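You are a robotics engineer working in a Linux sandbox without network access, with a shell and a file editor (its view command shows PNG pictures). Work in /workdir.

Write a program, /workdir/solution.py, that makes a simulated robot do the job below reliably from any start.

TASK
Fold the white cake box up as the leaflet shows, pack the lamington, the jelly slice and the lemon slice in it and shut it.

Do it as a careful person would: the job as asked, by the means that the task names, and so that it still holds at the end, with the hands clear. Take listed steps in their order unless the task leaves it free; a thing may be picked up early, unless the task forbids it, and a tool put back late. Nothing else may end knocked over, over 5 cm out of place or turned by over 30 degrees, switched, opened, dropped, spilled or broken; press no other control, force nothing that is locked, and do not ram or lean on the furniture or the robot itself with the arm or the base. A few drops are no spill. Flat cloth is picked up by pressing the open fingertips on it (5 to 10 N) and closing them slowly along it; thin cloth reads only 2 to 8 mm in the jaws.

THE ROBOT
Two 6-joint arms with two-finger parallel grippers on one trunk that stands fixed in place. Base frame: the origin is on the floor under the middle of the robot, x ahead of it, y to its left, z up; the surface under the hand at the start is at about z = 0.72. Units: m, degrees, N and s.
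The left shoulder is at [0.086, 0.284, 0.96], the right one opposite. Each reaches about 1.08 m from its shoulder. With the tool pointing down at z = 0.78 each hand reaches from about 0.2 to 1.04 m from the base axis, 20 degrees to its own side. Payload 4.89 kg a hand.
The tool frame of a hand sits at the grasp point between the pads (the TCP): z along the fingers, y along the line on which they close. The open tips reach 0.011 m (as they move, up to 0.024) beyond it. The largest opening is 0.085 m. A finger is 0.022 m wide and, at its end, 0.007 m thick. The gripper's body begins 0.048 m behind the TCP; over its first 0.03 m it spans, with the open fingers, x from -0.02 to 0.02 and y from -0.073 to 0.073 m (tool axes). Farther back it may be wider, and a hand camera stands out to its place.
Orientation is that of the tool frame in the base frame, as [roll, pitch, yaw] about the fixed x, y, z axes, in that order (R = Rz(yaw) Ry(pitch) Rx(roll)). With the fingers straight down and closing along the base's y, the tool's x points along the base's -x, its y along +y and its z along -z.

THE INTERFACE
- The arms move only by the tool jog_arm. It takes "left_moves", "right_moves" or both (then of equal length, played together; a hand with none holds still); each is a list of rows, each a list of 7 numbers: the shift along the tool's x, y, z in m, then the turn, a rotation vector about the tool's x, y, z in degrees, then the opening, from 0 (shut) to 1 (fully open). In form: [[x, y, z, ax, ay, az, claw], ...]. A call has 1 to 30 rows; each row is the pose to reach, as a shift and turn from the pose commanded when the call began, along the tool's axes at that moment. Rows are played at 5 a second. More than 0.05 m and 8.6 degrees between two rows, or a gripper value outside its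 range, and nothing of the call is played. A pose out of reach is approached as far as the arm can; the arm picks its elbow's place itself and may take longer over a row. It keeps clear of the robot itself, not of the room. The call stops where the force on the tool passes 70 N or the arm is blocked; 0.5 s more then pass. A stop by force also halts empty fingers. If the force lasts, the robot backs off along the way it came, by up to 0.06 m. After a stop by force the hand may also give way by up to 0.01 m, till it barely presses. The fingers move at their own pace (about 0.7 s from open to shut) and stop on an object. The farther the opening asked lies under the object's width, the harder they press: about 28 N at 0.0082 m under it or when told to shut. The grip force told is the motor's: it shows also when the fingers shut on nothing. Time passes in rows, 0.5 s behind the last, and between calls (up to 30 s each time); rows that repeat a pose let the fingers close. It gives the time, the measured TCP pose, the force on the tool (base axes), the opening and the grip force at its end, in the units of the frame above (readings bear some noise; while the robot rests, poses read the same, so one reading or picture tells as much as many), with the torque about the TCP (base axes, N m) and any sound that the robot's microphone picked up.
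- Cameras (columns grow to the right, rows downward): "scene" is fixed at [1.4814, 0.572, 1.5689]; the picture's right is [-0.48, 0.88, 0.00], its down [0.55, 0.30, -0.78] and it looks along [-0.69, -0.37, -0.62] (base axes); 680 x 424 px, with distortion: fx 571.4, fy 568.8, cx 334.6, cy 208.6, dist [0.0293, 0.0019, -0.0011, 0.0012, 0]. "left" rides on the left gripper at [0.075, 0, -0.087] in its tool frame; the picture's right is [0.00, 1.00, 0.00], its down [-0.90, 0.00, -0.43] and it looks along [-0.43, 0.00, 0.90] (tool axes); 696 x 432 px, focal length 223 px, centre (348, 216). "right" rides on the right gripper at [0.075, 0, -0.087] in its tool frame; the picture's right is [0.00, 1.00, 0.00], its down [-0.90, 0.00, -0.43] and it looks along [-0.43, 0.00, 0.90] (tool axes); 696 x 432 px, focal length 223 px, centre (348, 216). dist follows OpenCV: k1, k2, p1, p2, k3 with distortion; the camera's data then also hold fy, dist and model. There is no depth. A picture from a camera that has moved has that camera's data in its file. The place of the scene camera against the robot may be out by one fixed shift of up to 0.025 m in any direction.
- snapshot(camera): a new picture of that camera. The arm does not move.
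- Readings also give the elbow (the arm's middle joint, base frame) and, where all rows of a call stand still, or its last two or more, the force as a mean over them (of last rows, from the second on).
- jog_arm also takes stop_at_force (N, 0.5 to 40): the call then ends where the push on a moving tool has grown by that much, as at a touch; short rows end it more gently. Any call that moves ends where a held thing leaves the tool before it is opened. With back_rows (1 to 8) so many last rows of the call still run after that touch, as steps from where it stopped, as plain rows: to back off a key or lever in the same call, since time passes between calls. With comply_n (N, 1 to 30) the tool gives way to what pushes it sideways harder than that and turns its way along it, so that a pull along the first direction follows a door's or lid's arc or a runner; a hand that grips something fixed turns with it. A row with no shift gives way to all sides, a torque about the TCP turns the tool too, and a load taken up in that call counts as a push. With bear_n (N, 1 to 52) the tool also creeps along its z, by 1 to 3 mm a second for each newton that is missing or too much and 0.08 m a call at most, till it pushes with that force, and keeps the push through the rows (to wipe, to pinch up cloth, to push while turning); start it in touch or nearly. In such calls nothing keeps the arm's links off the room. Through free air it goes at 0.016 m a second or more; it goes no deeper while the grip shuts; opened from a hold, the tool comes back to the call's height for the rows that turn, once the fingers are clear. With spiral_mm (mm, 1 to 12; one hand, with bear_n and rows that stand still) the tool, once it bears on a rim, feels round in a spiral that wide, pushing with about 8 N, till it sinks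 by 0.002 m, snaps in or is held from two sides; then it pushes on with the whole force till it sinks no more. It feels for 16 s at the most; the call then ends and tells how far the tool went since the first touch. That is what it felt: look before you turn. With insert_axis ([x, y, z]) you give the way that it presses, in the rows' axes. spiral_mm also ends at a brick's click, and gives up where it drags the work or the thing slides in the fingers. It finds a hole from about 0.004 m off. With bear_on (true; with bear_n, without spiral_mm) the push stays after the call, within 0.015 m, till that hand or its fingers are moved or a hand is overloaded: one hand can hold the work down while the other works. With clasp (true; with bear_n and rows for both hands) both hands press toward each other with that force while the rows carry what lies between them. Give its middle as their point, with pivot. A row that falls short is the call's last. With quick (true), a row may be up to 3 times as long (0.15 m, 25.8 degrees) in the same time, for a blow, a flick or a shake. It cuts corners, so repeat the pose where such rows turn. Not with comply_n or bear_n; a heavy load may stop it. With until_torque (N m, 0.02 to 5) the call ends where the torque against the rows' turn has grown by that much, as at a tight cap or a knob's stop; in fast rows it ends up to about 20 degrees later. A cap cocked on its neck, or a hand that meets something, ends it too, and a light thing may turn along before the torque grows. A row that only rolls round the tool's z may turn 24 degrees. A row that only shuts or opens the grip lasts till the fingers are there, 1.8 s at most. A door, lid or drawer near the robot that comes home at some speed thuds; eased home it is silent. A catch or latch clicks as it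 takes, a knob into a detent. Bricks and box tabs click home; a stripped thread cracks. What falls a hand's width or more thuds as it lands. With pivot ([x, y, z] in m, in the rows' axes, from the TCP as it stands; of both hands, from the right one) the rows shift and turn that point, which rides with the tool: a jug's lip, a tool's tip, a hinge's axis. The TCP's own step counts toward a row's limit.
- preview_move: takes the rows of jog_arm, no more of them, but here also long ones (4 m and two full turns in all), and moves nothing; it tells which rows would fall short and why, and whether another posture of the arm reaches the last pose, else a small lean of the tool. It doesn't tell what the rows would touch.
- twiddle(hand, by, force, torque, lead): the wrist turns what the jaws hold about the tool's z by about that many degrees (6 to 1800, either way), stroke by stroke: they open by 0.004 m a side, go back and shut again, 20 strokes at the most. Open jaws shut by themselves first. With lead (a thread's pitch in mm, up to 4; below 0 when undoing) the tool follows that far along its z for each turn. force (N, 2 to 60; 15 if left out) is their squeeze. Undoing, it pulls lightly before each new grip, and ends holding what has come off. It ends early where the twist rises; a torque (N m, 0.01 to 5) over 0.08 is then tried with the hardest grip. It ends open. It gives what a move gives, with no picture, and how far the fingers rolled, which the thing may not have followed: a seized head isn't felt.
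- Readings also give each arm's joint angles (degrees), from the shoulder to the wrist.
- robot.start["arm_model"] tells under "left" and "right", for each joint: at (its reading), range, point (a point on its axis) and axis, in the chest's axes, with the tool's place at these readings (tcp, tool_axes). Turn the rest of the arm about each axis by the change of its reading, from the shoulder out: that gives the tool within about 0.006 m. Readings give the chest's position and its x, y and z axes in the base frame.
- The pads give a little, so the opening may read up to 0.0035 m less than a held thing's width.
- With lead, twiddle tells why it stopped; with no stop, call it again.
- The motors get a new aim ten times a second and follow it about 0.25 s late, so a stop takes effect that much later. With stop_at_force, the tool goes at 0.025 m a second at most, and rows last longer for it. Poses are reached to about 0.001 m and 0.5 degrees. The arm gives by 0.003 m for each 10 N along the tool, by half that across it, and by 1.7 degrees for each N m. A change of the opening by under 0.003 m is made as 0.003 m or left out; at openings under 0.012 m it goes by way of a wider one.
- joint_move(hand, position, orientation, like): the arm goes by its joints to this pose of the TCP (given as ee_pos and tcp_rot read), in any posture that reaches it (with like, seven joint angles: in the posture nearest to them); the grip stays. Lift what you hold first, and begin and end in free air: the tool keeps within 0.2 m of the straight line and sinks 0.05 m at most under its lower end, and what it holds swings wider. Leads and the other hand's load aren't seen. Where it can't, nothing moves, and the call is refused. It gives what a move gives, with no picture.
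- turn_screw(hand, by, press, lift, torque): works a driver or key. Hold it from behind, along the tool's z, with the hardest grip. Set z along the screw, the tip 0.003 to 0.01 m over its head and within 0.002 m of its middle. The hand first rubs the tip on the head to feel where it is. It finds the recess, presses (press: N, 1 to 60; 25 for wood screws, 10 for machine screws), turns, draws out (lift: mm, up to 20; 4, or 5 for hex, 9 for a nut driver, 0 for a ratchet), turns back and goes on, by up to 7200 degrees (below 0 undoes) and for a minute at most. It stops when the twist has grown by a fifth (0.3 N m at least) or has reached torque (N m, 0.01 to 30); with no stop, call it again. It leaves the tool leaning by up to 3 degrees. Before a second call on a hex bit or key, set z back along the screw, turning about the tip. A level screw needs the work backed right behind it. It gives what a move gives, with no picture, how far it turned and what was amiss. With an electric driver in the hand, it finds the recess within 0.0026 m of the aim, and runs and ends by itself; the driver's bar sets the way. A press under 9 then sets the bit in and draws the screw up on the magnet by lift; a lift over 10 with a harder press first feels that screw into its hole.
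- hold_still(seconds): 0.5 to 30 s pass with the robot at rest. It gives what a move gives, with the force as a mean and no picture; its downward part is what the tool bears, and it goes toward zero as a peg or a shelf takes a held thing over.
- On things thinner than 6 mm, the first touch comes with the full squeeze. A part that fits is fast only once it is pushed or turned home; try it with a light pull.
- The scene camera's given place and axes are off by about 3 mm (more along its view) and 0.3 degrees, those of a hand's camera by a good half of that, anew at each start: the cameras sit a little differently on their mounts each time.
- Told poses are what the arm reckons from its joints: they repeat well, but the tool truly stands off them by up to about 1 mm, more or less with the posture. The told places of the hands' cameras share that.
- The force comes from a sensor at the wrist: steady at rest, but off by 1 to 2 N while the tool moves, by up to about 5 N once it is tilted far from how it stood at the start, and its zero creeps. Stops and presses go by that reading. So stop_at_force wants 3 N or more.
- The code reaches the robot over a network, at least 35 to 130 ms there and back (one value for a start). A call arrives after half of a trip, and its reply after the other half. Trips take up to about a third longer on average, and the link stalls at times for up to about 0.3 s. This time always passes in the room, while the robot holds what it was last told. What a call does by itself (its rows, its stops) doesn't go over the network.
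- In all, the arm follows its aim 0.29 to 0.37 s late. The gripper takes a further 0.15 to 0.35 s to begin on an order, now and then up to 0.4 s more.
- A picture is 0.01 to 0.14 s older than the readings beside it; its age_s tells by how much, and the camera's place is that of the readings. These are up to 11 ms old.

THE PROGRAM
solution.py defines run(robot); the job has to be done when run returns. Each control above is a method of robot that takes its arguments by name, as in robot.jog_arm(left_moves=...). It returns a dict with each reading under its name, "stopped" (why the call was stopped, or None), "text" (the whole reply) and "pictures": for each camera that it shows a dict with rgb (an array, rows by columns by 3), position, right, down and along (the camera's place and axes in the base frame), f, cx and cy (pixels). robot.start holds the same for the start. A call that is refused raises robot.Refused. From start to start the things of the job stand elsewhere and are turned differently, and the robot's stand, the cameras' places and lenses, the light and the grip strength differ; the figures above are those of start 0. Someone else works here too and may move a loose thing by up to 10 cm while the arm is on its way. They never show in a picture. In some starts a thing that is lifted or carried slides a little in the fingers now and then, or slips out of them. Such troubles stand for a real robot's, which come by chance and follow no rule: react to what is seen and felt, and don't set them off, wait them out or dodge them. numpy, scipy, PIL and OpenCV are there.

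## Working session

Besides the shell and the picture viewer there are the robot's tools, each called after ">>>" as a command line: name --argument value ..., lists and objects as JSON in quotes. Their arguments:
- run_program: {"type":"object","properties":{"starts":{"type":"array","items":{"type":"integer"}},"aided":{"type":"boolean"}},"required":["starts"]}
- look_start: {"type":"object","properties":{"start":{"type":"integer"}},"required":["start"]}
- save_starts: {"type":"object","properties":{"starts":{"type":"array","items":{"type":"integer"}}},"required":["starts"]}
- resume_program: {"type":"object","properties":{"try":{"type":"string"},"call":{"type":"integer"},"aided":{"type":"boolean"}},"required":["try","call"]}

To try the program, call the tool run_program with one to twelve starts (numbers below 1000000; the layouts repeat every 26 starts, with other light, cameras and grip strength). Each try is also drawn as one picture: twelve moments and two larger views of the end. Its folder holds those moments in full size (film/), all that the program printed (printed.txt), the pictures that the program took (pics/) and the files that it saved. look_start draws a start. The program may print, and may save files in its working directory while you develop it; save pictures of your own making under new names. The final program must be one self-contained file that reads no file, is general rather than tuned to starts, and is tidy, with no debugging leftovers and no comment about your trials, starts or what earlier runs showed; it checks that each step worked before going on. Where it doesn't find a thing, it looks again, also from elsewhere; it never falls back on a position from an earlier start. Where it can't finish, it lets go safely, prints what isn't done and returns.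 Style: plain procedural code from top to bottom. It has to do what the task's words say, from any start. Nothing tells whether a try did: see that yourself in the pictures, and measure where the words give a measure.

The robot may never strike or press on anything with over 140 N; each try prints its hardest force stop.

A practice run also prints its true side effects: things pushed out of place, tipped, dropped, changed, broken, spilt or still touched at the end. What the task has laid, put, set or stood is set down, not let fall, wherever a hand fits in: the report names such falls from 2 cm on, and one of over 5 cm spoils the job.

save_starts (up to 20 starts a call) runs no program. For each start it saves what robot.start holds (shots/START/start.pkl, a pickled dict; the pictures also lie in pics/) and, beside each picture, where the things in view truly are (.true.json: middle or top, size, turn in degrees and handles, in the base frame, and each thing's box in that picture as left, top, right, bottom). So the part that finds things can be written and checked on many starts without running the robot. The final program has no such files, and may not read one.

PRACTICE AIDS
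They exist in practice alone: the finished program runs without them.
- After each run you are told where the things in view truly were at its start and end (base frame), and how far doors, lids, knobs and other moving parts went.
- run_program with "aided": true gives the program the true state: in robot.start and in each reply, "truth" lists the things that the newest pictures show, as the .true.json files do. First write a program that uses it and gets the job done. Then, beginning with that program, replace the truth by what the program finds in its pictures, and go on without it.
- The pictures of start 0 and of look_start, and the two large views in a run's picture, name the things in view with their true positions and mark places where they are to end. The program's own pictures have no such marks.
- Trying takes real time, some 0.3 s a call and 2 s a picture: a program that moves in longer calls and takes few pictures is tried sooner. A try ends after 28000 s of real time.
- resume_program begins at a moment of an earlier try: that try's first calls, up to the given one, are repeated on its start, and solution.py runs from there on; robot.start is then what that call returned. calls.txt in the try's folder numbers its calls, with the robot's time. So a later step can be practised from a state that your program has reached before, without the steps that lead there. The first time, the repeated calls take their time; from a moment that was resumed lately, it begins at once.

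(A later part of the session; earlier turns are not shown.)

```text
truly, parts that move: white cake box right back ear turns from 90 (shut) to 0 (open) degrees: 0 at the start, -26.2 to 160.7 on the way, 89.5 at the end; white cake box right lid wing turns from 90 (shut) to 0 (open) degrees: 0 at the start, 0 to 158 on the way, 91.6 at the end; white cake box right side turns from 90 (shut) to 0 (open) degrees: -0 at the start, -0 to 145.7 on the way, 89.5 at the end; white cake box back wall turns from 90 (shut) to 0 (open) degrees: -0 at the start, -0.1 to 88.4 on the way, 87.7 at the end; white cake box right front ear turns from 90 (shut) to 0 (open) degrees: -0 at the start, -26.2 to 153.6 on the way, 89.6 at the end; white cake box lid turns from 90 (shut) to 0 (open) degrees: 0 at the start, -0.3 to 93.6 on the way, 93.6 at the end; white cake box lid flap turns from 90 (shut) to 0 (open) degrees: 0 at the start, 0 to 115.8 on the way, 85 at the end; white cake box inner wall turns from 90 (shut) to 0 (open) degrees: -0 at the start, -0 to 98.1 on the way, 92.8 at the end
The box is folded, packed and shut.

start 115: the program ran to its end; ended at 140 s after 58 calls; force stops 0; side effects: none; picture: runs/049_start115/film.png
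truly, at the start (base frame, m): white cake box middle [0.766, -0.252, 0.721], turned -166.0 degrees; lamington middle [0.838, 0.185, 0.743], turned 57.0 degrees; white cake box inside top [0.766, -0.254, 0.723], turned -166.0 degrees; jelly slice middle [0.778, 0.23, 0.742], turned 50.0 degrees; lemon slice middle [0.719, 0.276, 0.742], turned 55.0 degrees; white cake box right front ear middle [0.634, -0.168, 0.721], turned to -0.0 degrees (shut 90.0, open 0.0); white cake box right side middle [0.661, -0.278, 0.721], turned to -0.0 degrees (shut 90.0, open 0.0); white cake box front wall middle [0.739, -0.142, 0.721], turned to -0.0 degrees (shut 90.0, open 0.0); white cake box wall top middle [0.732, -0.113, 0.721], turned to -0.0 degrees (shut 90.0, open 0.0); white cake box inner wall middle [0.725, -0.085, 0.721], turned to -0.0 degrees (shut 90.0, open 0.0); white cake box right back ear middle [0.687, -0.387, 0.721], turned to 0.0 degrees (shut 90.0, open 0.0); small serving board middle [0.778, 0.23, 0.725], turned 53.0 degrees; white cake box back wall middle [0.792, -0.362, 0.721], turned to -0.0 degrees (shut 90.0, open 0.0); white cake box left front ear middle [0.844, -0.118, 0.721], turned to -0.0 degrees (shut 90.0, open 0.0); white cake box left side middle [0.871, -0.227, 0.721], turned to -0.0 degrees (shut 90.0, open 0.0); white cake box right lid wing middle [0.724, -0.494, 0.721], turned to 0.0 degrees (shut 90.0, open 0.0)
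truly, at the end (base frame, m): white cake box middle [0.766, -0.252, 0.721], turned -166.0 degrees; lamington middle [0.838, 0.185, 0.743], turned 57.0 degrees; white cake box inside top [0.766, -0.254, 0.723], turned -166.0 degrees; jelly slice middle [0.778, 0.23, 0.742], turned 50.0 degrees; lemon slice middle [0.719, 0.276, 0.742], turned 55.0 degrees; white cake box right side middle [0.661, -0.278, 0.721], turned to -0.0 degrees (shut 90.0, open 0.0); white cake box right back ear middle [0.687, -0.387, 0.721], turned to 0.0 degrees (shut 90.0, open 0.0); white cake box right front ear middle [0.634, -0.168, 0.721], turned to -0.0 degrees (shut 90.0, open 0.0); white cake box right lid wing middle [0.724, -0.494, 0.721], turned to 0.0 degrees (shut 90.0, open 0.0); small serving board middle [0.778, 0.23, 0.725], turned 53.0 degrees; white cake box back wall middle [0.792, -0.362, 0.721], turned to -0.0 degrees (shut 90.0, open 0.0); white cake box front wall middle [0.739, -0.142, 0.721], turned to -0.0 degrees (shut 90.0, open 0.0); white cake box wall top middle [0.732, -0.113, 0.721], turned to -0.0 degrees (shut 90.0, open 0.0)
truly, parts that move: white cake box right front ear turns from 90 (shut) to 0 (open) degrees: -0 at the start, -0 to -0 on the way, -0 at the end; white cake box right side turns from 90 (shut) to 0 (open) degrees: -0 at the start, -0 to -0 on the way, -0 at the end; white cake box front wall turns from 90 (shut) to 0 (open) degrees: -0 at the start, -0 to -0 on the way, -0 at the end; white cake box wall top turns from 90 (shut) to 0 (open) degrees: -0 at the start, -0 to -0 on the way, -0 at the end; white cake box inner wall turns from 90 (shut) to 0 (open) degrees: -0 at the start, -0 to -0 on the way, -0 at the end; white cake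 box right back ear turns from 90 (shut) to 0 (open) degrees: 0 at the start, 0 to 0 on the way, 0 at the end; white cake box back wall turns from 90 (shut) to 0 (open) degrees: -0 at the start, -0 to -0 on the way, -0 at the end; white cake box left front ear turns from 90 (shut) to 0 (open) degrees: -0 at the start, -0 to -0 on the way, -0 at the end
Stopped: the blank, the leaflet and the cakes were not all found. Not done: left side, right side, left front ear, right front ear, left back ear, right back ear, front wall, left wing, right wing, flap, back wall, cakes, lid.

start 116: the program ran to its end; ended at 974 s after 406 calls; force stops 0; side effects: none; picture: runs/049_start116/film.png
truly, at the start (base frame, m): white cake box middle [0.63, 0.122, 0.721], turned 98.0 degrees; lamington middle [0.985, 0.206, 0.743], turned 166.0 degrees; white cake box inside top [0.628, 0.122, 0.723], turned 98.0 degrees; jelly slice middle [0.962, 0.135, 0.742], turned 159.0 degrees; lemon slice middle [0.939, 0.064, 0.742], turned 164.0 degrees; cake box leaflet middle [0.579, -0.179, 0.853], turned -174.0 degrees; white cake box left back ear middle [0.534, -0.001, 0.721], turned to 0.0 degrees (shut 90.0, open 0.0); white cake box left side middle [0.645, 0.015, 0.721], turned to -0.0 degrees (shut 90.0, open 0.0); white cake box left lid wing middle [0.421, -0.006, 0.721], turned to 0.0 degrees (shut 90.0, open 0.0); white cake box right side middle [0.614, 0.229, 0.721], turned to -0.0 degrees (shut 90.0, open 0.0); white cake box back wall middle [0.517, 0.106, 0.721], turned to -0.0 degrees (shut 90.0, open 0.0); white cake box right back ear middle [0.503, 0.213, 0.721], turned to 0.0 degrees (shut 90.0, open 0.0); white cake box lid middle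 [0.411, 0.091, 0.721], turned to 0.0 degrees (shut 90.0, open 0.0); white cake box left front ear middle [0.756, 0.032, 0.721], turned to -0.0 degrees (shut 90.0, open 0.0); white cake box right front ear middle [0.726, 0.245, 0.721], turned to -0.0 degrees (shut 90.0, open 0.0); white cake box right lid wing middle [0.393, 0.187, 0.721], turned to 0.0 degrees (shut 90.0, open 0.0)
truly, at the end (base frame, m): white cake box middle [0.552, 0.041, 0.721], turned 97.0 degrees; lamington middle [0.576, 0.072, 0.736], turned 97.0 degrees; white cake box inside top [0.55, 0.041, 0.723], turned 97.0 degrees; jelly slice middle [0.512, 0.068, 0.735], turned -173.0 degrees; lemon slice middle [0.518, 0.006, 0.735], turned 6.0 degrees; cake box leaflet middle [0.579, -0.179, 0.853], turned -174.0 degrees; white cake box right lid wing middle [0.539, 0.116, 0.754], turned to 92.6 degrees (shut 90.0, open 0.0); white cake box right side middle [0.542, 0.122, 0.748], turned to 89.5 degrees (shut 90.0, open 0.0); white cake box lid middle [0.545, 0.04, 0.774], turned to 92.5 degrees (shut 90.0, open 0.0); white cake box wall top middle [0.635, 0.05, 0.775], turned to 87.0 degrees (shut 90.0, open 0.0); white cake box left lid wing middle [0.557, -0.036, 0.754], turned to 91.6 degrees (shut 90.0, open 0.0); white cake box left side middle [0.561, -0.04, 0.748], turned to 89.3 degrees (shut 90.0, open 0.0); white cake box lid flap middle [0.626, 0.049, 0.752], turned to 86.9 degrees (shut 90.0, open 0.0); white cake box inner wall middle [0.631, 0.05, 0.749], turned to 92.6 degrees (shut 90.0, open 0.0); white cake box front wall middle [0.638, 0.051, 0.748], turned to 89.5 degrees (shut 90.0, open 0.0); white cake box back wall middle [0.464, 0.031, 0.748], turned to 87.6 degrees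 (shut 90.0, open 0.0)
truly, parts that move: white cake box left back ear turns from 90 (shut) to 0 (open) degrees: 0 at the start, -24.1 to 158.2 on the way, 89.4 at the end; white cake box left side turns from 90 (shut) to 0 (open) degrees: -0 at the start, -0 to 145 on the way, 89.3 at the end; white cake box left lid wing turns from 90 (shut) to 0 (open) degrees: 0 at the start, 0 to 158.3 on the way, 91.6 at the end; white cake box right side turns from 90 (shut) to 0 (open) degrees: -0 at the start, -0 to 145.5 on the way, 89.5 at the end; white cake box back wall turns from 90 (shut) to 0 (open) degrees: -0 at the start, -0.1 to 87.6 on the way, 87.6 at the end; white cake box right back ear turns from 90 (shut) to 0 (open) degrees: 0 at the start, -25.5 to 156.8 on the way, 89.5 at the end; white cake box lid turns from 90 (shut) to 0 (open) degrees: 0 at the start, -0.6 to 92.6 on the way, 92.5 at the end; white cake box left front ear turns from 90 (shut) to 0 (open) degrees: -0 at the start, -24.1 to 153.3 on the way, 89.6 at the end
The box is folded, packed and shut.

start 117: the program ran to its end; ended at 1954 s after 805 calls; force stops 0; side effects: none; picture: runs/049_start117/film.png
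truly, at the start (base frame, m): white cake box middle [0.807, -0.226, 0.721], turned 134.0 degrees; lamington middle [0.941, 0.088, 0.743], turned 26.0 degrees; white cake box inside top [0.806, -0.227, 0.723], turned 134.0 degrees; jelly slice middle [0.913, 0.157, 0.742], turned 19.0 degrees; lemon slice middle [0.885, 0.227, 0.742], turned 24.0 degrees; white cake box right lid wing middle [0.577, -0.312, 0.721], turned to 0.0 degrees (shut 90.0, open 0.0); white cake box right back ear middle [0.651, -0.227, 0.721], turned to 0.0 degrees (shut 90.0, open 0.0); white cake box lid middle [0.648, -0.38, 0.721], turned to 0.0 degrees (shut 90.0, open 0.0); white cake box lid flap middle [0.574, -0.452, 0.721], turned to 0.0 degrees (shut 90.0, open 0.0); white cake box back wall middle [0.725, -0.305, 0.721], turned to -0.0 degrees (shut 90.0, open 0.0); white cake box right side middle [0.732, -0.148, 0.721], turned to -0.0 degrees (shut 90.0, open 0.0); white cake box left lid wing middle [0.713, -0.452, 0.721], turned to 0.0 degrees (shut 90.0, open 0.0); white cake box left back ear middle [0.801, -0.382, 0.721], turned to 0.0 degrees (shut 90.0, open 0.0); small serving board middle [0.913, 0.157, 0.725], turned 22.0 degrees; white cake box left side middle [0.882, -0.304, 0.721], turned to -0.0 degrees (shut 90.0, open 0.0); white cake box right front ear middle [0.813, -0.07, 0.721], turned to -0.0 degrees (shut 90.0, open 0.0)
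truly, at the end (base frame, m): white cake box middle [0.676, -0.041, 0.721], turned -164.0 degrees; lamington middle [0.645, -0.022, 0.736], turned -164.0 degrees; white cake box inside top [0.676, -0.043, 0.723], turned -164.0 degrees; jelly slice middle [0.658, -0.084, 0.735], turned 106.0 degrees; lemon slice middle [0.885, 0.227, 0.742], turned 24.0 degrees; white cake box right lid wing middle [0.655, -0.241, 0.819], turned to 92.5 degrees (shut 90.0, open 0.0); white cake box lid flap middle [0.747, -0.288, 0.869], turned to 66.5 degrees (shut 90.0, open 0.0); white cake box lid middle [0.73, -0.229, 0.8], turned to -0.5 degrees (shut 90.0, open 0.0); white cake box right back ear middle [0.648, -0.135, 0.749], turned to 91.8 degrees (shut 90.0, open 0.0); white cake box left lid wing middle [0.801, -0.199, 0.819], turned to 92.7 degrees (shut 90.0, open 0.0); white cake box back wall middle [0.706, -0.145, 0.737], turned to 36.2 degrees (shut 90.0, open 0.0); white cake box right side middle [0.597, -0.064, 0.748], turned to 88.8 degrees (shut 90.0, open 0.0); white cake box wall top middle [0.653, 0.039, 0.775], turned to 82.5 degrees (shut 90.0, open 0.0); white cake box front wall middle [0.652, 0.043, 0.748], turned to 89.5 degrees (shut 90.0, open 0.0); white cake box left back ear middle [0.749, -0.105, 0.749], turned to 92.1 degrees (shut 90.0, open 0.0); white cake box inner wall middle [0.654, 0.036, 0.749], turned to 96.6 degrees (shut 90.0, open 0.0)
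truly, parts that move: white cake box right lid wing turns from 90 (shut) to 0 (open) degrees: 0 at the start, 0 to 157.9 on the way, 92.5 at the end; white cake box right back ear turns from 90 (shut) to 0 (open) degrees: 0 at the start, -22.8 to 158.3 on the way, 91.8 at the end; white cake box lid turns from 90 (shut) to 0 (open) degrees: 0 at the start, -0.5 to 10 on the way, -0.5 at the end; white cake box lid flap turns from 90 (shut) to 0 (open) degrees: 0 at the start, 0 to 118.3 on the way, 66.5 at the end; white cake box back wall turns from 90 (shut) to 0 (open) degrees: -0 at the start, -0.1 to 88.1 on the way, 36.2 at the end; white cake box right side turns from 90 (shut) to 0 (open) degrees: -0 at the start, -0 to 144.5 on the way, 88.8 at the end; white cake box left lid wing turns from 90 (shut) to 0 (open) degrees: 0 at the start, 0 to 158.3 on the way, 92.7 at the end; white cake box left back ear turns from 90 (shut) to 0 (open) degrees: 0 at the start, -24.1 to 159 on the way, 92.1 at the end
cakes: the lemon slice could not be reached
cakes: the lemon slice could not be reached
cakes: the lemon slice could not be reached
cakes: the lemon slice could not be reached
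cakes: the lemon slice could not be reached
cakes: the lemon slice could not be reached
cakes: the lemon slice could not be reached
Stopped: cakes did not come right. Not done: cakes, lid.

start 126: the program ran to its end; ended at 891 s after 388 calls; force stops 0; side effects: none; picture: runs/049_start126/film.png
truly, at the start (base frame, m): white cake box middle [0.609, -0.041, 0.721], turned 79.0 degrees; lamington middle [0.981, -0.174, 0.743], turned 169.0 degrees; white cake box inside top [0.608, -0.041, 0.723], turned 79.0 degrees; jelly slice middle [0.962, -0.246, 0.742], turned 162.0 degrees; lemon slice middle [0.943, -0.319, 0.742], turned 167.0 degrees; cake box leaflet middle [0.603, -0.359, 0.853], turned 178.0 degrees; white cake box right side middle [0.631, 0.065, 0.721], turned to -0.0 degrees (shut 90.0, open 0.0); white cake box right front ear middle [0.741, 0.043, 0.721], turned to -0.0 degrees (shut 90.0, open 0.0); white cake box left back ear middle [0.478, -0.125, 0.721], turned to 0.0 degrees (shut 90.0, open 0.0); white cake box right back ear middle [0.52, 0.087, 0.721], turned to 0.0 degrees (shut 90.0, open 0.0); white cake box left side middle [0.588, -0.147, 0.721], turned to -0.0 degrees (shut 90.0, open 0.0); white cake box left lid wing middle [0.37, -0.093, 0.721], turned to 0.0 degrees (shut 90.0, open 0.0); white cake box front wall middle [0.72, -0.063, 0.721], turned to -0.0 degrees (shut 90.0, open 0.0); white cake box wall top middle [0.75, -0.069, 0.721], turned to -0.0 degrees (shut 90.0, open 0.0); white cake box back wall middle [0.498, -0.019, 0.721], turned to -0.0 degrees (shut 90.0, open 0.0); white cake box inner wall middle [0.779, -0.075, 0.721], turned to -0.0 degrees (shut 90.0, open 0.0)
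truly, at the end (base frame, m): white cake box middle [0.617, -0.039, 0.721], turned 79.0 degrees; lamington middle [0.649, -0.019, 0.736], turned -101.0 degrees; white cake box inside top [0.615, -0.038, 0.723], turned 79.0 degrees; jelly slice middle [0.582, -0.003, 0.735], turned -11.0 degrees; lemon slice middle [0.577, -0.063, 0.735], turned 169.0 degrees; cake box leaflet middle [0.605, -0.351, 0.853], turned -180.0 degrees; white cake box left lid wing middle [0.598, -0.112, 0.753], turned to 92.7 degrees (shut 90.0, open 0.0); white cake box left side middle [0.601, -0.119, 0.748], turned to 89.6 degrees (shut 90.0, open 0.0); white cake box left back ear middle [0.525, -0.074, 0.748], turned to 89.5 degrees (shut 90.0, open 0.0); white cake box lid middle [0.61, -0.037, 0.773], turned to 93.1 degrees (shut 90.0, open 0.0); white cake box wall top middle [0.699, -0.055, 0.775], turned to 88.7 degrees (shut 90.0, open 0.0); white cake box right lid wing middle [0.628, 0.037, 0.753], turned to 92.5 degrees (shut 90.0, open 0.0); white cake box right side middle [0.633, 0.042, 0.748], turned to 89.5 degrees (shut 90.0, open 0.0); white cake box back wall middle [0.531, -0.022, 0.748], turned to 87.7 degrees (shut 90.0, open 0.0); white cake box lid flap middle [0.691, -0.053, 0.75], turned to 86.6 degrees (shut 90.0, open 0.0); white cake box inner wall middle [0.695, -0.054, 0.749], turned to 90.6 degrees (shut 90.0, open 0.0)
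truly, parts that move: white cake box right side turns from 90 (shut) to 0 (open) degrees: -0 at the start, -0 to 146.3 on the way, 89.5 at the end; white cake box right front ear turns from 90 (shut) to 0 (open) degrees: -0 at the start, -27.9 to 150.4 on the way, 89.6 at the end; white cake box left back ear turns from 90 (shut) to 0 (open) degrees: 0 at the start, -26.6 to 160 on the way, 89.5 at the end; white cake box right back ear turns from 90 (shut) to 0 (open) degrees: 0 at the start, -27.8 to 157.2 on the way, 89.5 at the end; white cake box left side turns from 90 (shut) to 0 (open) degrees: -0 at the start, -0 to 145.9 on the way, 89.6 at the end; white cake box left lid wing turns from 90 (shut) to 0 (open) degrees: 0 at the start, 0 to 159.6 on the way, 92.7 at the end; white cake box front wall turns from 90 (shut) to 0 (open) degrees: -0 at the start, -0 to 90.5 on the way, 89.5 at the end; white cake box wall top turns from 90 (shut) to 0 (open) degrees: -0 at the start, -0 to 145.1 on the way, 88.7 at the end
cakes: the fingers met something at the lemon slice
The box is folded, packed and shut.

start 128: the program ran to its end; ended at 897 s after 378 calls; force stops 0; side effects: none; picture: runs/049_start128/film.png
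truly, at the start (base frame, m): white cake box middle [0.755, 0.082, 0.721], turned 70.0 degrees; lamington middle [1.022, 0.024, 0.743], turned -2.0 degrees; white cake box inside top [0.754, 0.083, 0.723], turned 70.0 degrees; jelly slice middle [1.03, 0.099, 0.742], turned -9.0 degrees; lemon slice middle [1.037, 0.174, 0.742], turned -4.0 degrees; cake box leaflet middle [0.794, -0.207, 0.853], turned 179.0 degrees; white cake box right lid wing middle [0.576, 0.25, 0.721], turned to 0.0 degrees (shut 90.0, open 0.0); white cake box lid flap middle [0.45, 0.191, 0.721], turned to 0.0 degrees (shut 90.0, open 0.0); white cake box right back ear middle [0.686, 0.222, 0.721], turned to 0.0 degrees (shut 90.0, open 0.0); white cake box lid middle [0.547, 0.156, 0.721], turned to 0.0 degrees (shut 90.0, open 0.0); white cake box left side middle [0.719, -0.02, 0.721], turned to -0.0 degrees (shut 90.0, open 0.0); white cake box left back ear middle [0.613, 0.018, 0.721], turned to 0.0 degrees (shut 90.0, open 0.0); white cake box back wall middle [0.649, 0.12, 0.721], turned to -0.0 degrees (shut 90.0, open 0.0); white cake box left front ear middle [0.825, -0.058, 0.721], turned to -0.0 degrees (shut 90.0, open 0.0); white cake box left lid wing middle [0.511, 0.066, 0.721], turned to 0.0 degrees (shut 90.0, open 0.0); white cake box right side middle [0.792, 0.184, 0.721], turned to -0.0 degrees (shut 90.0, open 0.0)
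truly, at the end (base frame, m): white cake box inside top [0.523, 0.001, 0.723], turned 10.0 degrees; white cake box wall top middle [0.537, -0.083, 0.774], turned to 92.0 degrees (shut 90.0, open 0.0); white cake box front wall middle [0.538, -0.087, 0.748], turned to 89.5 degrees (shut 90.0, open 0.0); white cake box right back ear middle [0.56, 0.09, 0.748], turned to 89.5 degrees (shut 90.0, open 0.0); white cake box back wall middle [0.509, 0.085, 0.748], turned to 87.7 degrees (shut 90.0, open 0.0); white cake box inner wall middle [0.537, -0.08, 0.748], turned to 88.4 degrees (shut 90.0, open 0.0); cake box leaflet middle [0.794, -0.207, 0.853], turned 179.0 degrees; white cake box lid flap middle [0.536, -0.076, 0.75], turned to 85.2 degrees (shut 90.0, open 0.0); white cake box lid middle [0.522, 0.006, 0.773], turned to 93.2 degrees (shut 90.0, open 0.0); white cake box right lid wing middle [0.598, 0.016, 0.753], turned to 91.7 degrees (shut 90.0, open 0.0); white cake box left lid wing middle [0.447, -0.01, 0.753], turned to 91.7 degrees (shut 90.0, open 0.0); white cake box left side middle [0.443, -0.015, 0.748], turned to 89.5 degrees (shut 90.0, open 0.0); white cake box right side middle [0.603, 0.013, 0.748], turned to 90.8 degrees (shut 90.0, open 0.0)
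truly, parts that move: white cake box right lid wing turns from 90 (shut) to 0 (open) degrees: 0 at the start, 0 to 158.3 on the way, 91.7 at the end; white cake box lid flap turns from 90 (shut) to 0 (open) degrees: 0 at the start, 0 to 116.4 on the way, 85.2 at the end; white cake box right back ear turns from 90 (shut) to 0 (open) degrees: 0 at the start, -24.3 to 159.1 on the way, 89.5 at the end; white cake box lid turns from 90 (shut) to 0 (open) degrees: 0 at the start, -0.5 to 93.2 on the way, 93.2 at the end; white cake box left side turns from 90 (shut) to 0 (open) degrees: -0 at the start, -0 to 146.3 on the way, 89.5 at the end; white cake box left back ear turns from 90 (shut) to 0 (open) degrees: 0 at the start, -27.8 to 157.8 on the way, 89.5 at the end; white cake box back wall turns from 90 (shut) to 0 (open) degrees: -0 at the start, -0.1 to 87.7 on the way, 87.7 at the end; white cake box left front ear turns from 90 (shut) to 0 (open) degrees: -0 at the start, -27.9 to 154.4 on the way, 89.6 at the end
The box is folded, packed and shut.
```

```bash
cd /workdir
ls runs/049_start115/pics | head -8; ls runs/049_start115/pics | wc -l; head -c 700 runs/049_start115/pics/$(ls runs/049_start115/pics | grep json | sed -n 4p); echo; head -12 runs/049_start115/calls.txt | cut -c1-200; ls runs/049_start117/pics | tail -8; ls runs/049_start117/pics | wc -l
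```

```text
000_left.json
000_left.png
000_right.json
000_right.png
000_scene.json
000_scene.png
003_left.json
003_left.png
78
{"position": [0.3739, 0.2601, 1.1467], "right": [-0.0021, 1.0, -0.0021], "down": [0.9022, 0.0029, 0.4312], "along": [0.4312, -0.0009, -0.9022], "f": 222.7, "cx": 348.0, "cy": 216.0, "age_s": 0.116}
1 1.7 s jog_arm
2 4.0 s jog_arm
3 4.0 s snapshot
4 4.1 s snapshot
5 7.8 s jog_arm
6 7.9 s snapshot
7 8.0 s snapshot
8 13.9 s jog_arm
9 14.0 s snapshot
10 14.1 s snapshot
11 17.8 s jog_arm
12 17.8 s snapshot
843_scene.json
843_scene.png
845_left.json
845_left.png
846_scene.json
846_scene.png
849_right.json
849_right.png
552
```

```bash
cd /workdir && ls && wc -l parts/*.py solution.py && cat parts/d_things.py
```

```text
__pycache__
crop.py
ed.py
exp.py
fake.py
final.py
lab.py
lib0.py
mk.sh
mont.py
parts
pics
res.sh
runs
shots
solution.py
start0
tmp
world.py
   138 parts/a_head.py
   316 parts/b_arm.py
    85 parts/c_box.py
   292 parts/d_eyes.py
   133 parts/d_things.py
   218 parts/d_view.py
    58 parts/dev.py
     1 parts/dev_model.py
    38 parts/dev_truth.py
   342 parts/e_fold.py
   101 parts/f_lid.py
   187 parts/f_pack.py
   121 parts/f_room.py
    98 parts/f_zmain.py
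  2002 solution.py
  4130 total


# ---------------------------------------------------------------- seeing the other things

# Length, width and height of the blocks on the table.
BLOCKS = {"lamington": (70, 38, 26), "jelly slice": (70, 38, 25), "lemon slice": (70, 38, 23), "board": (100, 240, 10)}
CAKES = list(BLOCKS)[:3]
BOARD_TOP = BLOCKS["board"][2]
# The leaflet leans back; in its frame x is the way that it faces.
LEAFLET = np.array([[96, 210, 2], [96, -210, 2], [-38, -210, 265], [-38, 210, 265]], float)


def tints(view, blur=0.7):
    """For each pixel: red over green and green over blue, both as logarithms."""
    red, green, blue = cv2.split(np.log(cv2.GaussianBlur(view.rgb, (0, 0), blur) + 5))
    return red - green, green - blue


def likeness(name, view):
    """For each pixel, from 0 to 1, how much it looks like this block."""
    red, yellow = tints(view)
    if name == "lamington":
        grain = cv2.cornerMinEigenVal(np.log(view.light + 20), 5)
        speckle = cv2.medianBlur(np.sqrt(np.maximum(grain, 0)), 5)
        like = np.clip([(speckle - 0.015) / 0.035, (0.65 - np.add(*tints(view, 2.0))) / 0.2], 0, 1).prod(0)
        like = cv2.GaussianBlur(cv2.erode(like, np.ones((3, 3))), (0, 0), 1.0)
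    else:
        like = {"jelly slice": (red - 2 * yellow + 0.1) / 0.9, "lemon slice": (yellow - red - 0.15) / 0.3,
                "board": (yellow - red + 0.2) / 0.25}[name]
    return np.where(view.free, np.clip(like, 0, 1), 0.2)


def block_probes(name, views, base, gap, near=None):
    """Probes just inside and outside a block's outline; near a known place they allow for the sides that show."""
    length, width, height = BLOCKS[name]
    rows = outline_points(both_halves([(length / 2, width / 2), (-length / 2, width / 2)]), 2 + gap)
    edge, out = rows[:, 0] + (base + height) * UP, rows[:, 2]
    probes = []
    for view in views:
        rim = edge.copy()
        if near is not None:
            rim[((to_box(eye(view)[0], near) - edge) * out).sum(1) > 0, 2] = base
        inner = rim if name == "lamington" else edge       # only the lamington's sides are like its top
        pairs = np.vstack([inner - gap * out, rim + gap * out])
        probes.append((view, likeness(name, view), pairs, np.repeat([1, -1], len(edge)) / len(edge)))
    return probes


def search_block(name, views, base, middle, reach):
    """The place of a block that stands at this height within reach of a point, and how plainly the best view shows it."""
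    places = place_grid((*middle[:2], 0), (reach, reach, 82.5), (10, 10, 15))
    inside = on_table(places[:, :2])
    place, _ = best_place(block_probes(name, views, base, 9), places[inside >= min(inside.max(), 25)])
    for gap, span, step in ((5, (28, 28, 15), (4, 4, 3)), (2.5, (8, 8, 4), (2, 2, 2)), (1.2, (3, 3, 3), (0.5, 0.5, 1))):
        place, _ = best_place(block_probes(name, views, base, gap, place), place_grid(place, span, step))
    ample, plain = 0.8 if name == "lamington" else 0.35, 0.0     # glare washes the colours out, but not the coconut
    for view, image, points, _ in block_probes(name, views, base, 6, place):
        pixels = project(view, placed(points, place[None])).reshape(2, -1, 2)
        contrast = np.subtract(*sample(image, pixels)) * sample(view.free, pixels).min(0)
        plain = max(plain, np.clip(contrast / ample, -1, 1).mean())
    return place, plain if on_table(place[:2]) > 15 else 0.0


def leaflet_edges(place):
    """The function that lists the edges of the leaflet for a view."""
    corners = to_base(LEAFLET, place)
    share = np.linspace(0.04, 0.96, 24)[:, None]
    points = np.vstack([a + (b - a) * share for a, b in zip(corners, np.roll(corners, -1, 0))])
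    along = np.repeat(np.roll(corners, -1, 0) - corners, len(share), 0)
    along /= np.linalg.norm(along, axis=1, keepdims=True)
    outward = np.stack([along, -np.roll(along, -len(share), 0)], 1)
    return lambda view, test: (points, outward, np.ones(len(points), bool))


def search_leaflet(views):
    """The place of the leaflet: the one white sheet of its size besides the blank."""
    points, outward, _ = leaflet_edges((0, 0, 0))(None, True)
    points, outward = to_box(points[::3], (0, 0, 0)), outward[::3, 1]
    points = np.vstack([points - 60 * outward, points - 20 * outward, points + 25 * outward])
    probes = []
    for view in views:
        image = view.white.copy()
        for _, _, _, outline in PANELS.values():
            cv2.fillPoly(image, [project(view, to_base(np.pad(outline, ((0, 0), (0, 1))))).astype(np.int32)], 0)
        probes.append((view, image, points, np.repeat([0.5, 0.5, -1], len(outward))))
    places = place_grid((800, 0, 0), (450, 600, 175), (25, 25, 10))
    place, _ = best_place(probes, places[on_table(places[:, :2]) > 0])
    place, _ = best_place(probes, place_grid(place, (30, 30, 10), (6, 6, 2)))
    place, found = fit_edges(views, leaflet_edges, place, (20, 20, 8))
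    return place, sum(f.hit.sum() for f in found)


def find_table(views):
    """The near right and far left corners of the table's top, which has the colour that lies round the blank."""
    cells = place_grid((800, 0, 0), (700, 900, 0), (10, 10, 1)).reshape(-1, 141, 3) + [0, 0, S.table]
    hues = []
    for view in views:
        pixels = project(view, cells)
        red, yellow = (sample(tint, pixels) for tint in tints(view, 1.5))
        hues.append(np.where((sample(view.free, pixels) > 0.99) & (red + yellow > 0.35), np.arctan2(yellow, red), np.nan))
    hues = np.array(hues)
    by_blank = np.linalg.norm(cells - to_base((0, 0, 0)), axis=2) < 250
    votes = np.nansum(np.sign(0.22 - np.abs(hues - np.nanmedian(hues[:, by_blank]))), 0).clip(-2, 2) - 0.1
    total = np.pad(votes.cumsum(0).cumsum(1), (1, 0))
    best = (-np.inf, None)
    for low, high in itertools.combinations(range(len(total)), 2):
        strip = total[high] - total[low]
        gain = strip - np.minimum.accumulate(strip)
        if gain.max() > best[0]:
            best = (gain.max(), [cells[low, strip[:gain.argmax() + 1].argmin(), :2], cells[high - 1, gain.argmax() - 1, :2]])
    return np.array(best[1])


def on_table(points):
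    """How far each point lies inside the table's edges."""
    return np.minimum(points[..., :2] - S.corners[0], S.corners[1] - points[..., :2]).min(-1)


def block_top(name):
    """Points all over the top of a block."""
    length, width, height = BLOCKS[name]
    return np.mgrid[-length / 2:length / 2:11j, -width / 2:width / 2:complex(width // 9 + 1), :1].reshape(3, -1).T + height * UP


def note_obstacles():
    """Search trees of the leaflet with its stand, and of the board with the cakes that lie about."""
    share = np.linspace(0, 1, 22)[:, None]
    sheet = np.vstack([np.linspace(a, b, 30) for a, b in zip(LEAFLET[0] * share + LEAFLET[3] * (1 - share),
                                                             LEAFLET[1] * share + LEAFLET[2] * (1 - share))])
    S.obstacles = {"leaflet": cKDTree(to_base(np.vstack([sheet, sheet[::3] * [1.4, 1, 0] - [38, 0, 0]]), S.leaflet))}
    for name, (place, base) in S.blocks.items():
        if name not in S.packed:
            S.obstacles[name] = cKDTree(to_base(block_top(name) + base * UP, place))
```

```bash
cd /workdir && cat parts/d_view.py
```

```text
# ---------------------------------------------------------------- looking

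# Poses (x, y, yaw, lean_x) of the left hand high over the table, which the right one mirrors; a second round if need be.
SURVEYS = ([(450, 260, 180, 0), (620, 260, 90, 0), (620, 260, 270, 0), (760, 230, 180, -15)],
           [(450, 200, 90, 0), (560, 380, 225, 0), (700, 170, 135, -10), (760, 330, 90, -15)])
# A hand's camera in the frame of its tool.
CAMERA_AT = np.array([75.0, 0, -87])
CAMERA_AXES = np.array([[0, 1, 0], [-0.9, 0, -0.43], [-0.43, 0, 0.9]])


def leaflet_mask(view):
    """The pixels that the leaflet covers; it is as white as the box."""
    mask = np.zeros(view.free.shape, np.uint8)
    pixels = project(view, S.obstacles["leaflet"].data) if S.obstacles else np.zeros((0, 2))
    pixels = pixels[np.abs(pixels).max(1, initial=0) < 3000].astype(np.int32)
    return (cv2.fillConvexPoly(mask, cv2.convexHull(pixels), 1) if len(pixels) else mask) > 0


def look(cameras):
    """New views from these cameras."""
    views = [make_view(camera, S.robot.snapshot(camera=camera)["pictures"][camera]) for camera in cameras]
    for view in views:
        view.free &= ~leaflet_mask(view)
        view.white *= view.free
    return views


def viewpoint(hand, target, yaw):
    """A pose with this yaw from which the hand sees the target from close by, with the other hand parked; or None."""
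    toward = heading(bearing(S.arm[hand].base - target))
    aside = arm_spheres(other(hand), parked(other(hand)))
    for lean, back in itertools.product((0, 12, 24, 36, 48), (0, 60)):
        pose = np.array([0, 0, 0, yaw, *(lean * toward[:2]), 0.0])
        pose[:3] = target + back * toward - tool_axes(pose) @ [35, 0, 160]
        arm = arm_spheres(hand, raised(pose, S.over))
        if min(room_clearance(arm)[0], mutual_clearance(arm, aside)[0]) > 20:
            return raised(pose, S.over)
    return None


def go_round(target, hands, turns):
    """Bring these hands in turn to places round the target, and name the hand each time that it is there."""
    for hand in hands:
        for turn in turns:
            pose = viewpoint(hand, target, 180 + turn)
            if pose is not None:
                travel({hand: pose, other(hand): parked(other(hand))})
                yield hand


def nearer_first(point):
    return HANDS if point[1] > 0 else HANDS[::-1]


def survey():
    """Find the blank, the table's edges, the leaflet, the board and the cakes; give the views that showed them."""
    glide([{hand: raised([*S.pose[hand][:6], 0], 340) for hand in HANDS}])
    for poses in SURVEYS * 2:
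        views = []
        for x, y, yaw, lean in poses:
            glide([{hand: [x, side * y, S.table + 340, side * yaw, lean, 0, 0] for hand, side in zip(HANDS, (1, -1))}])
            views += look(HANDS)
        glide([{hand: parked(hand) for hand in HANDS}])
        views += look(["scene"])
        S.box = search_blank(views)
        share, count = share_found(calibrate(views))
        if share < 0.7 or count < 200:
            continue
        S.corners = find_table(views)
        S.leaflet, edges = search_leaflet(views)
        board, plain = search_block("board", views, 0, (750, 0), 450)
        cakes = {name: search_block(name, views, BOARD_TOP, board, 220) for name in CAKES}
        note("survey", share, count, edges, plain, [round(score, 2) for _, score in cakes.values()], S.box, S.leaflet, S.corners.T.tolist())
        if edges > 100 and min(plain, *(score for _, score in cakes.values())) > 0.6:
            S.blocks = {"board": (board, 0), **{name: (place, BOARD_TOP) for name, (place, _) in cakes.items()}}
            note_obstacles()
            return views
    raise Failed("the blank, the leaflet and the cakes were not all found")


def calibrate_close(views):
    """Learn how the hand cameras sit from these views of the blank and close ones, leaving out those from before it was moved."""
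    for hand in go_round(to_base((-40, 0, 0)), HANDS, (-90, 0, 90)):
        before, view = S.box, look([hand])
        if not place_box(view):
            continue
        views = (views if apart(before, S.box) < 8 else []) + view
    if {view.camera for view in views} < set(HANDS) or len(views) < 4:
        return False
    travel({hand: parked(hand) for hand in HANDS})
    return share_found(calibrate(views + look(["scene"])))[0] > 0.75


def place_panel(views, panel):
    """Find how a panel has come to stand; tell whether the views show that plainly, the more so if it is a surprise."""
    step = STEPS[panel]
    scores = np.array([support(views, outcome) + 2.5 * (step.need <= outcome[panel] < step.after[panel] + 13)
                       for outcome in step.outcomes])
    best = step.outcomes[scores.argmax()]
    lead = scores.max() - max(score for score, rival in zip(scores, step.outcomes) if abs(rival[panel] - best[panel]) > 13)
    S.folds.update(best)
    share, count = share_found(fit_box(views, (6, 4, 4)), swinging(panel))
    note(f"    own {share:.2f}/{count} lead {lead:.1f} = {S.folds[panel]:.0f}")
    return lead > 5.5 and share > 0.65 and count >= 6


def place_box(views, panel=None):
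    """Update the box's place and folds from these views, if they show it plainly, and this panel of it."""
    box, folds = S.box, dict(S.folds)
    for reach in (0, 130):
        if reach:
            place, _ = best_place(box_probes(views, 10), place_grid(box, (reach, reach, 32), (8, 8, 4)))
            S.box, _ = best_place(box_probes(views, 4), place_grid(place, (10, 10, 4), (2, 2, 1)))
        found, plain = fit_box(views, (10, 6, 4)), True
        if panel:
            plain, found = place_panel(views, panel), fit_box(views, (4,))
        share, count = share_found(found)
        report(views, panel, reach, share, count)
        if share > 0.68 and count >= 40 and plain:
            set_folds({})
            return True
        S.box, S.folds = box, dict(folds)
        if share > 0.9:
            break
    return False


def see_box(cameras, panel=None):
    return place_box(look(cameras), panel)


def viewpoints(panel):
    """Hands and poses from which the box would show best, and whether this panel has sprung back; unlike each other."""
    own = swinging(panel)
    shapes = [box_edges(S.box, {**S.folds, panel: S.folds.get(panel, 0) + more}) for more in (5, 0, -10)]
    middle, found = on_panel(panel, PANELS[panel][3], S.folds).mean(0) * [1, 1, 0], []
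    for hand, yaw, x, y in itertools.product(HANDS, (0, 90, 180, 270), (-110, 0, 110), (-110, 0, 110)):
        pose = viewpoint(hand, to_base(middle + [x, y, 0]), S.box[2] + yaw)
        if pose is None:
            continue
        axes = tool_axes(pose)
        view = SimpleNamespace(camera=hand, position=pose[:3] + axes @ CAMERA_AT, axes=CAMERA_AXES @ axes.T, dist=[0],
                               focal=np.full(2, 223.0), centre=np.array([330, 200]), free=np.ones((200, 660), bool))
        free, seen = ~leaflet_mask(view), []
        for edges in shapes:
            points, _, shows = edges(view, True)
            pixels = project(view, points)
            seen.append((pixels, shows & (sample(free, pixels[None])[0] > 0.99)))
        (_, beyond), (pixels, shows), (sprung, would_show) = seen
        telling = (beyond & shows & own).sum() + (cKDTree(pixels[shows]).query(sprung[would_show & own])[0] > 5).sum()
        way = np.linalg.norm((unwound(hand, pose)[0] - S.pose[hand])[:4] * [1, 1, 1, 4])
        found.append(SimpleNamespace(hand=hand, pose=pose, position=view.position, telling=telling,
                                     ease=min(shows.sum() / 250, 0.5) - way / 5000))
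    while found:
        ample = 1 + 0.8 * max(entry.telling for entry in found)
        best = max(found, key=lambda entry: min(entry.telling / ample, 1) + entry.ease)
        found = [entry for entry in found if np.linalg.norm(entry.position - best.position) > 80]
        yield best.hand, best.pose


def find_box(panel=None):
    """See the box, and this panel of it, from one place after another."""
    views = []
    for hand, pose in itertools.islice(viewpoints(panel or "floor"), 6):
        travel({hand: pose, other(hand): parked(other(hand))})
        views = views[-1:] + look([hand])
        if place_box(views, panel) or place_box(views[-1:] + look(["scene"]), panel):
            return
    raise Failed(f"the box's {panel or 'place'} could not be made out")


def base_at(place):
    """The height of what a cake at this place stands on."""
    if np.abs(to_box([*place[:2], 0])[:2]).max() < HALF_Y - 10:
        return CARD
    on_board = np.all(np.abs(to_box([*place[:2], 0], S.blocks["board"][0])[:2]) < np.divide(BLOCKS["board"][:2], 2))
    return BOARD_TOP if on_board else 0


def place_block(name, views, reach, plain=0.7):
    """Update the place of a cake or the board from these views, if they show it plainly."""
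    old, base = S.blocks[name]
    place, score = search_block(name, views, base, old, reach)
    if name in CAKES and base_at(place) != base:
        base = base_at(place)
        place, score = search_block(name, views, base, place, 20)
    report_cake(views, name, place, base, score)
    if score > plain:
        S.blocks[name] = np.array([*place[:2], old[2] + (place[2] - old[2] + 90) % 180 - 90]), base
        note_obstacles()
    return score > plain


def see_cake(name, cameras, reach=130, plain=0.7):
    return place_block(name, look(cameras), reach, plain)


def find_cake(name):
    """Look for a cake all over the table: from near its last place, then from over the board and the box."""
    for place in (S.blocks[name][0], S.blocks["board"][0], S.box):
        for hand in go_round(to_base((0, 0, 0), place), nearer_first(place)[:1], (0, 90, -90)):
            if see_cake(name, [hand, "scene"], 1000, 0.8):
                return
    raise Failed(f"the {name} was not found")


def find_cakes():
    """See anew where the board and the cakes that are still to be packed lie."""
    board = S.blocks["board"][0]
    views = [view for hand in go_round(to_base((0, 0, 0), board), nearer_first(board)[:1], (90, -90)) for view in look([hand])]
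    travel({hand: parked(hand) for hand in HANDS})
    views += look(["scene"])
    place_block("board", views, 150, 0.6)
    for name in CAKES:
        if name not in S.packed and not place_block(name, views, 200):
            find_cake(name)
```

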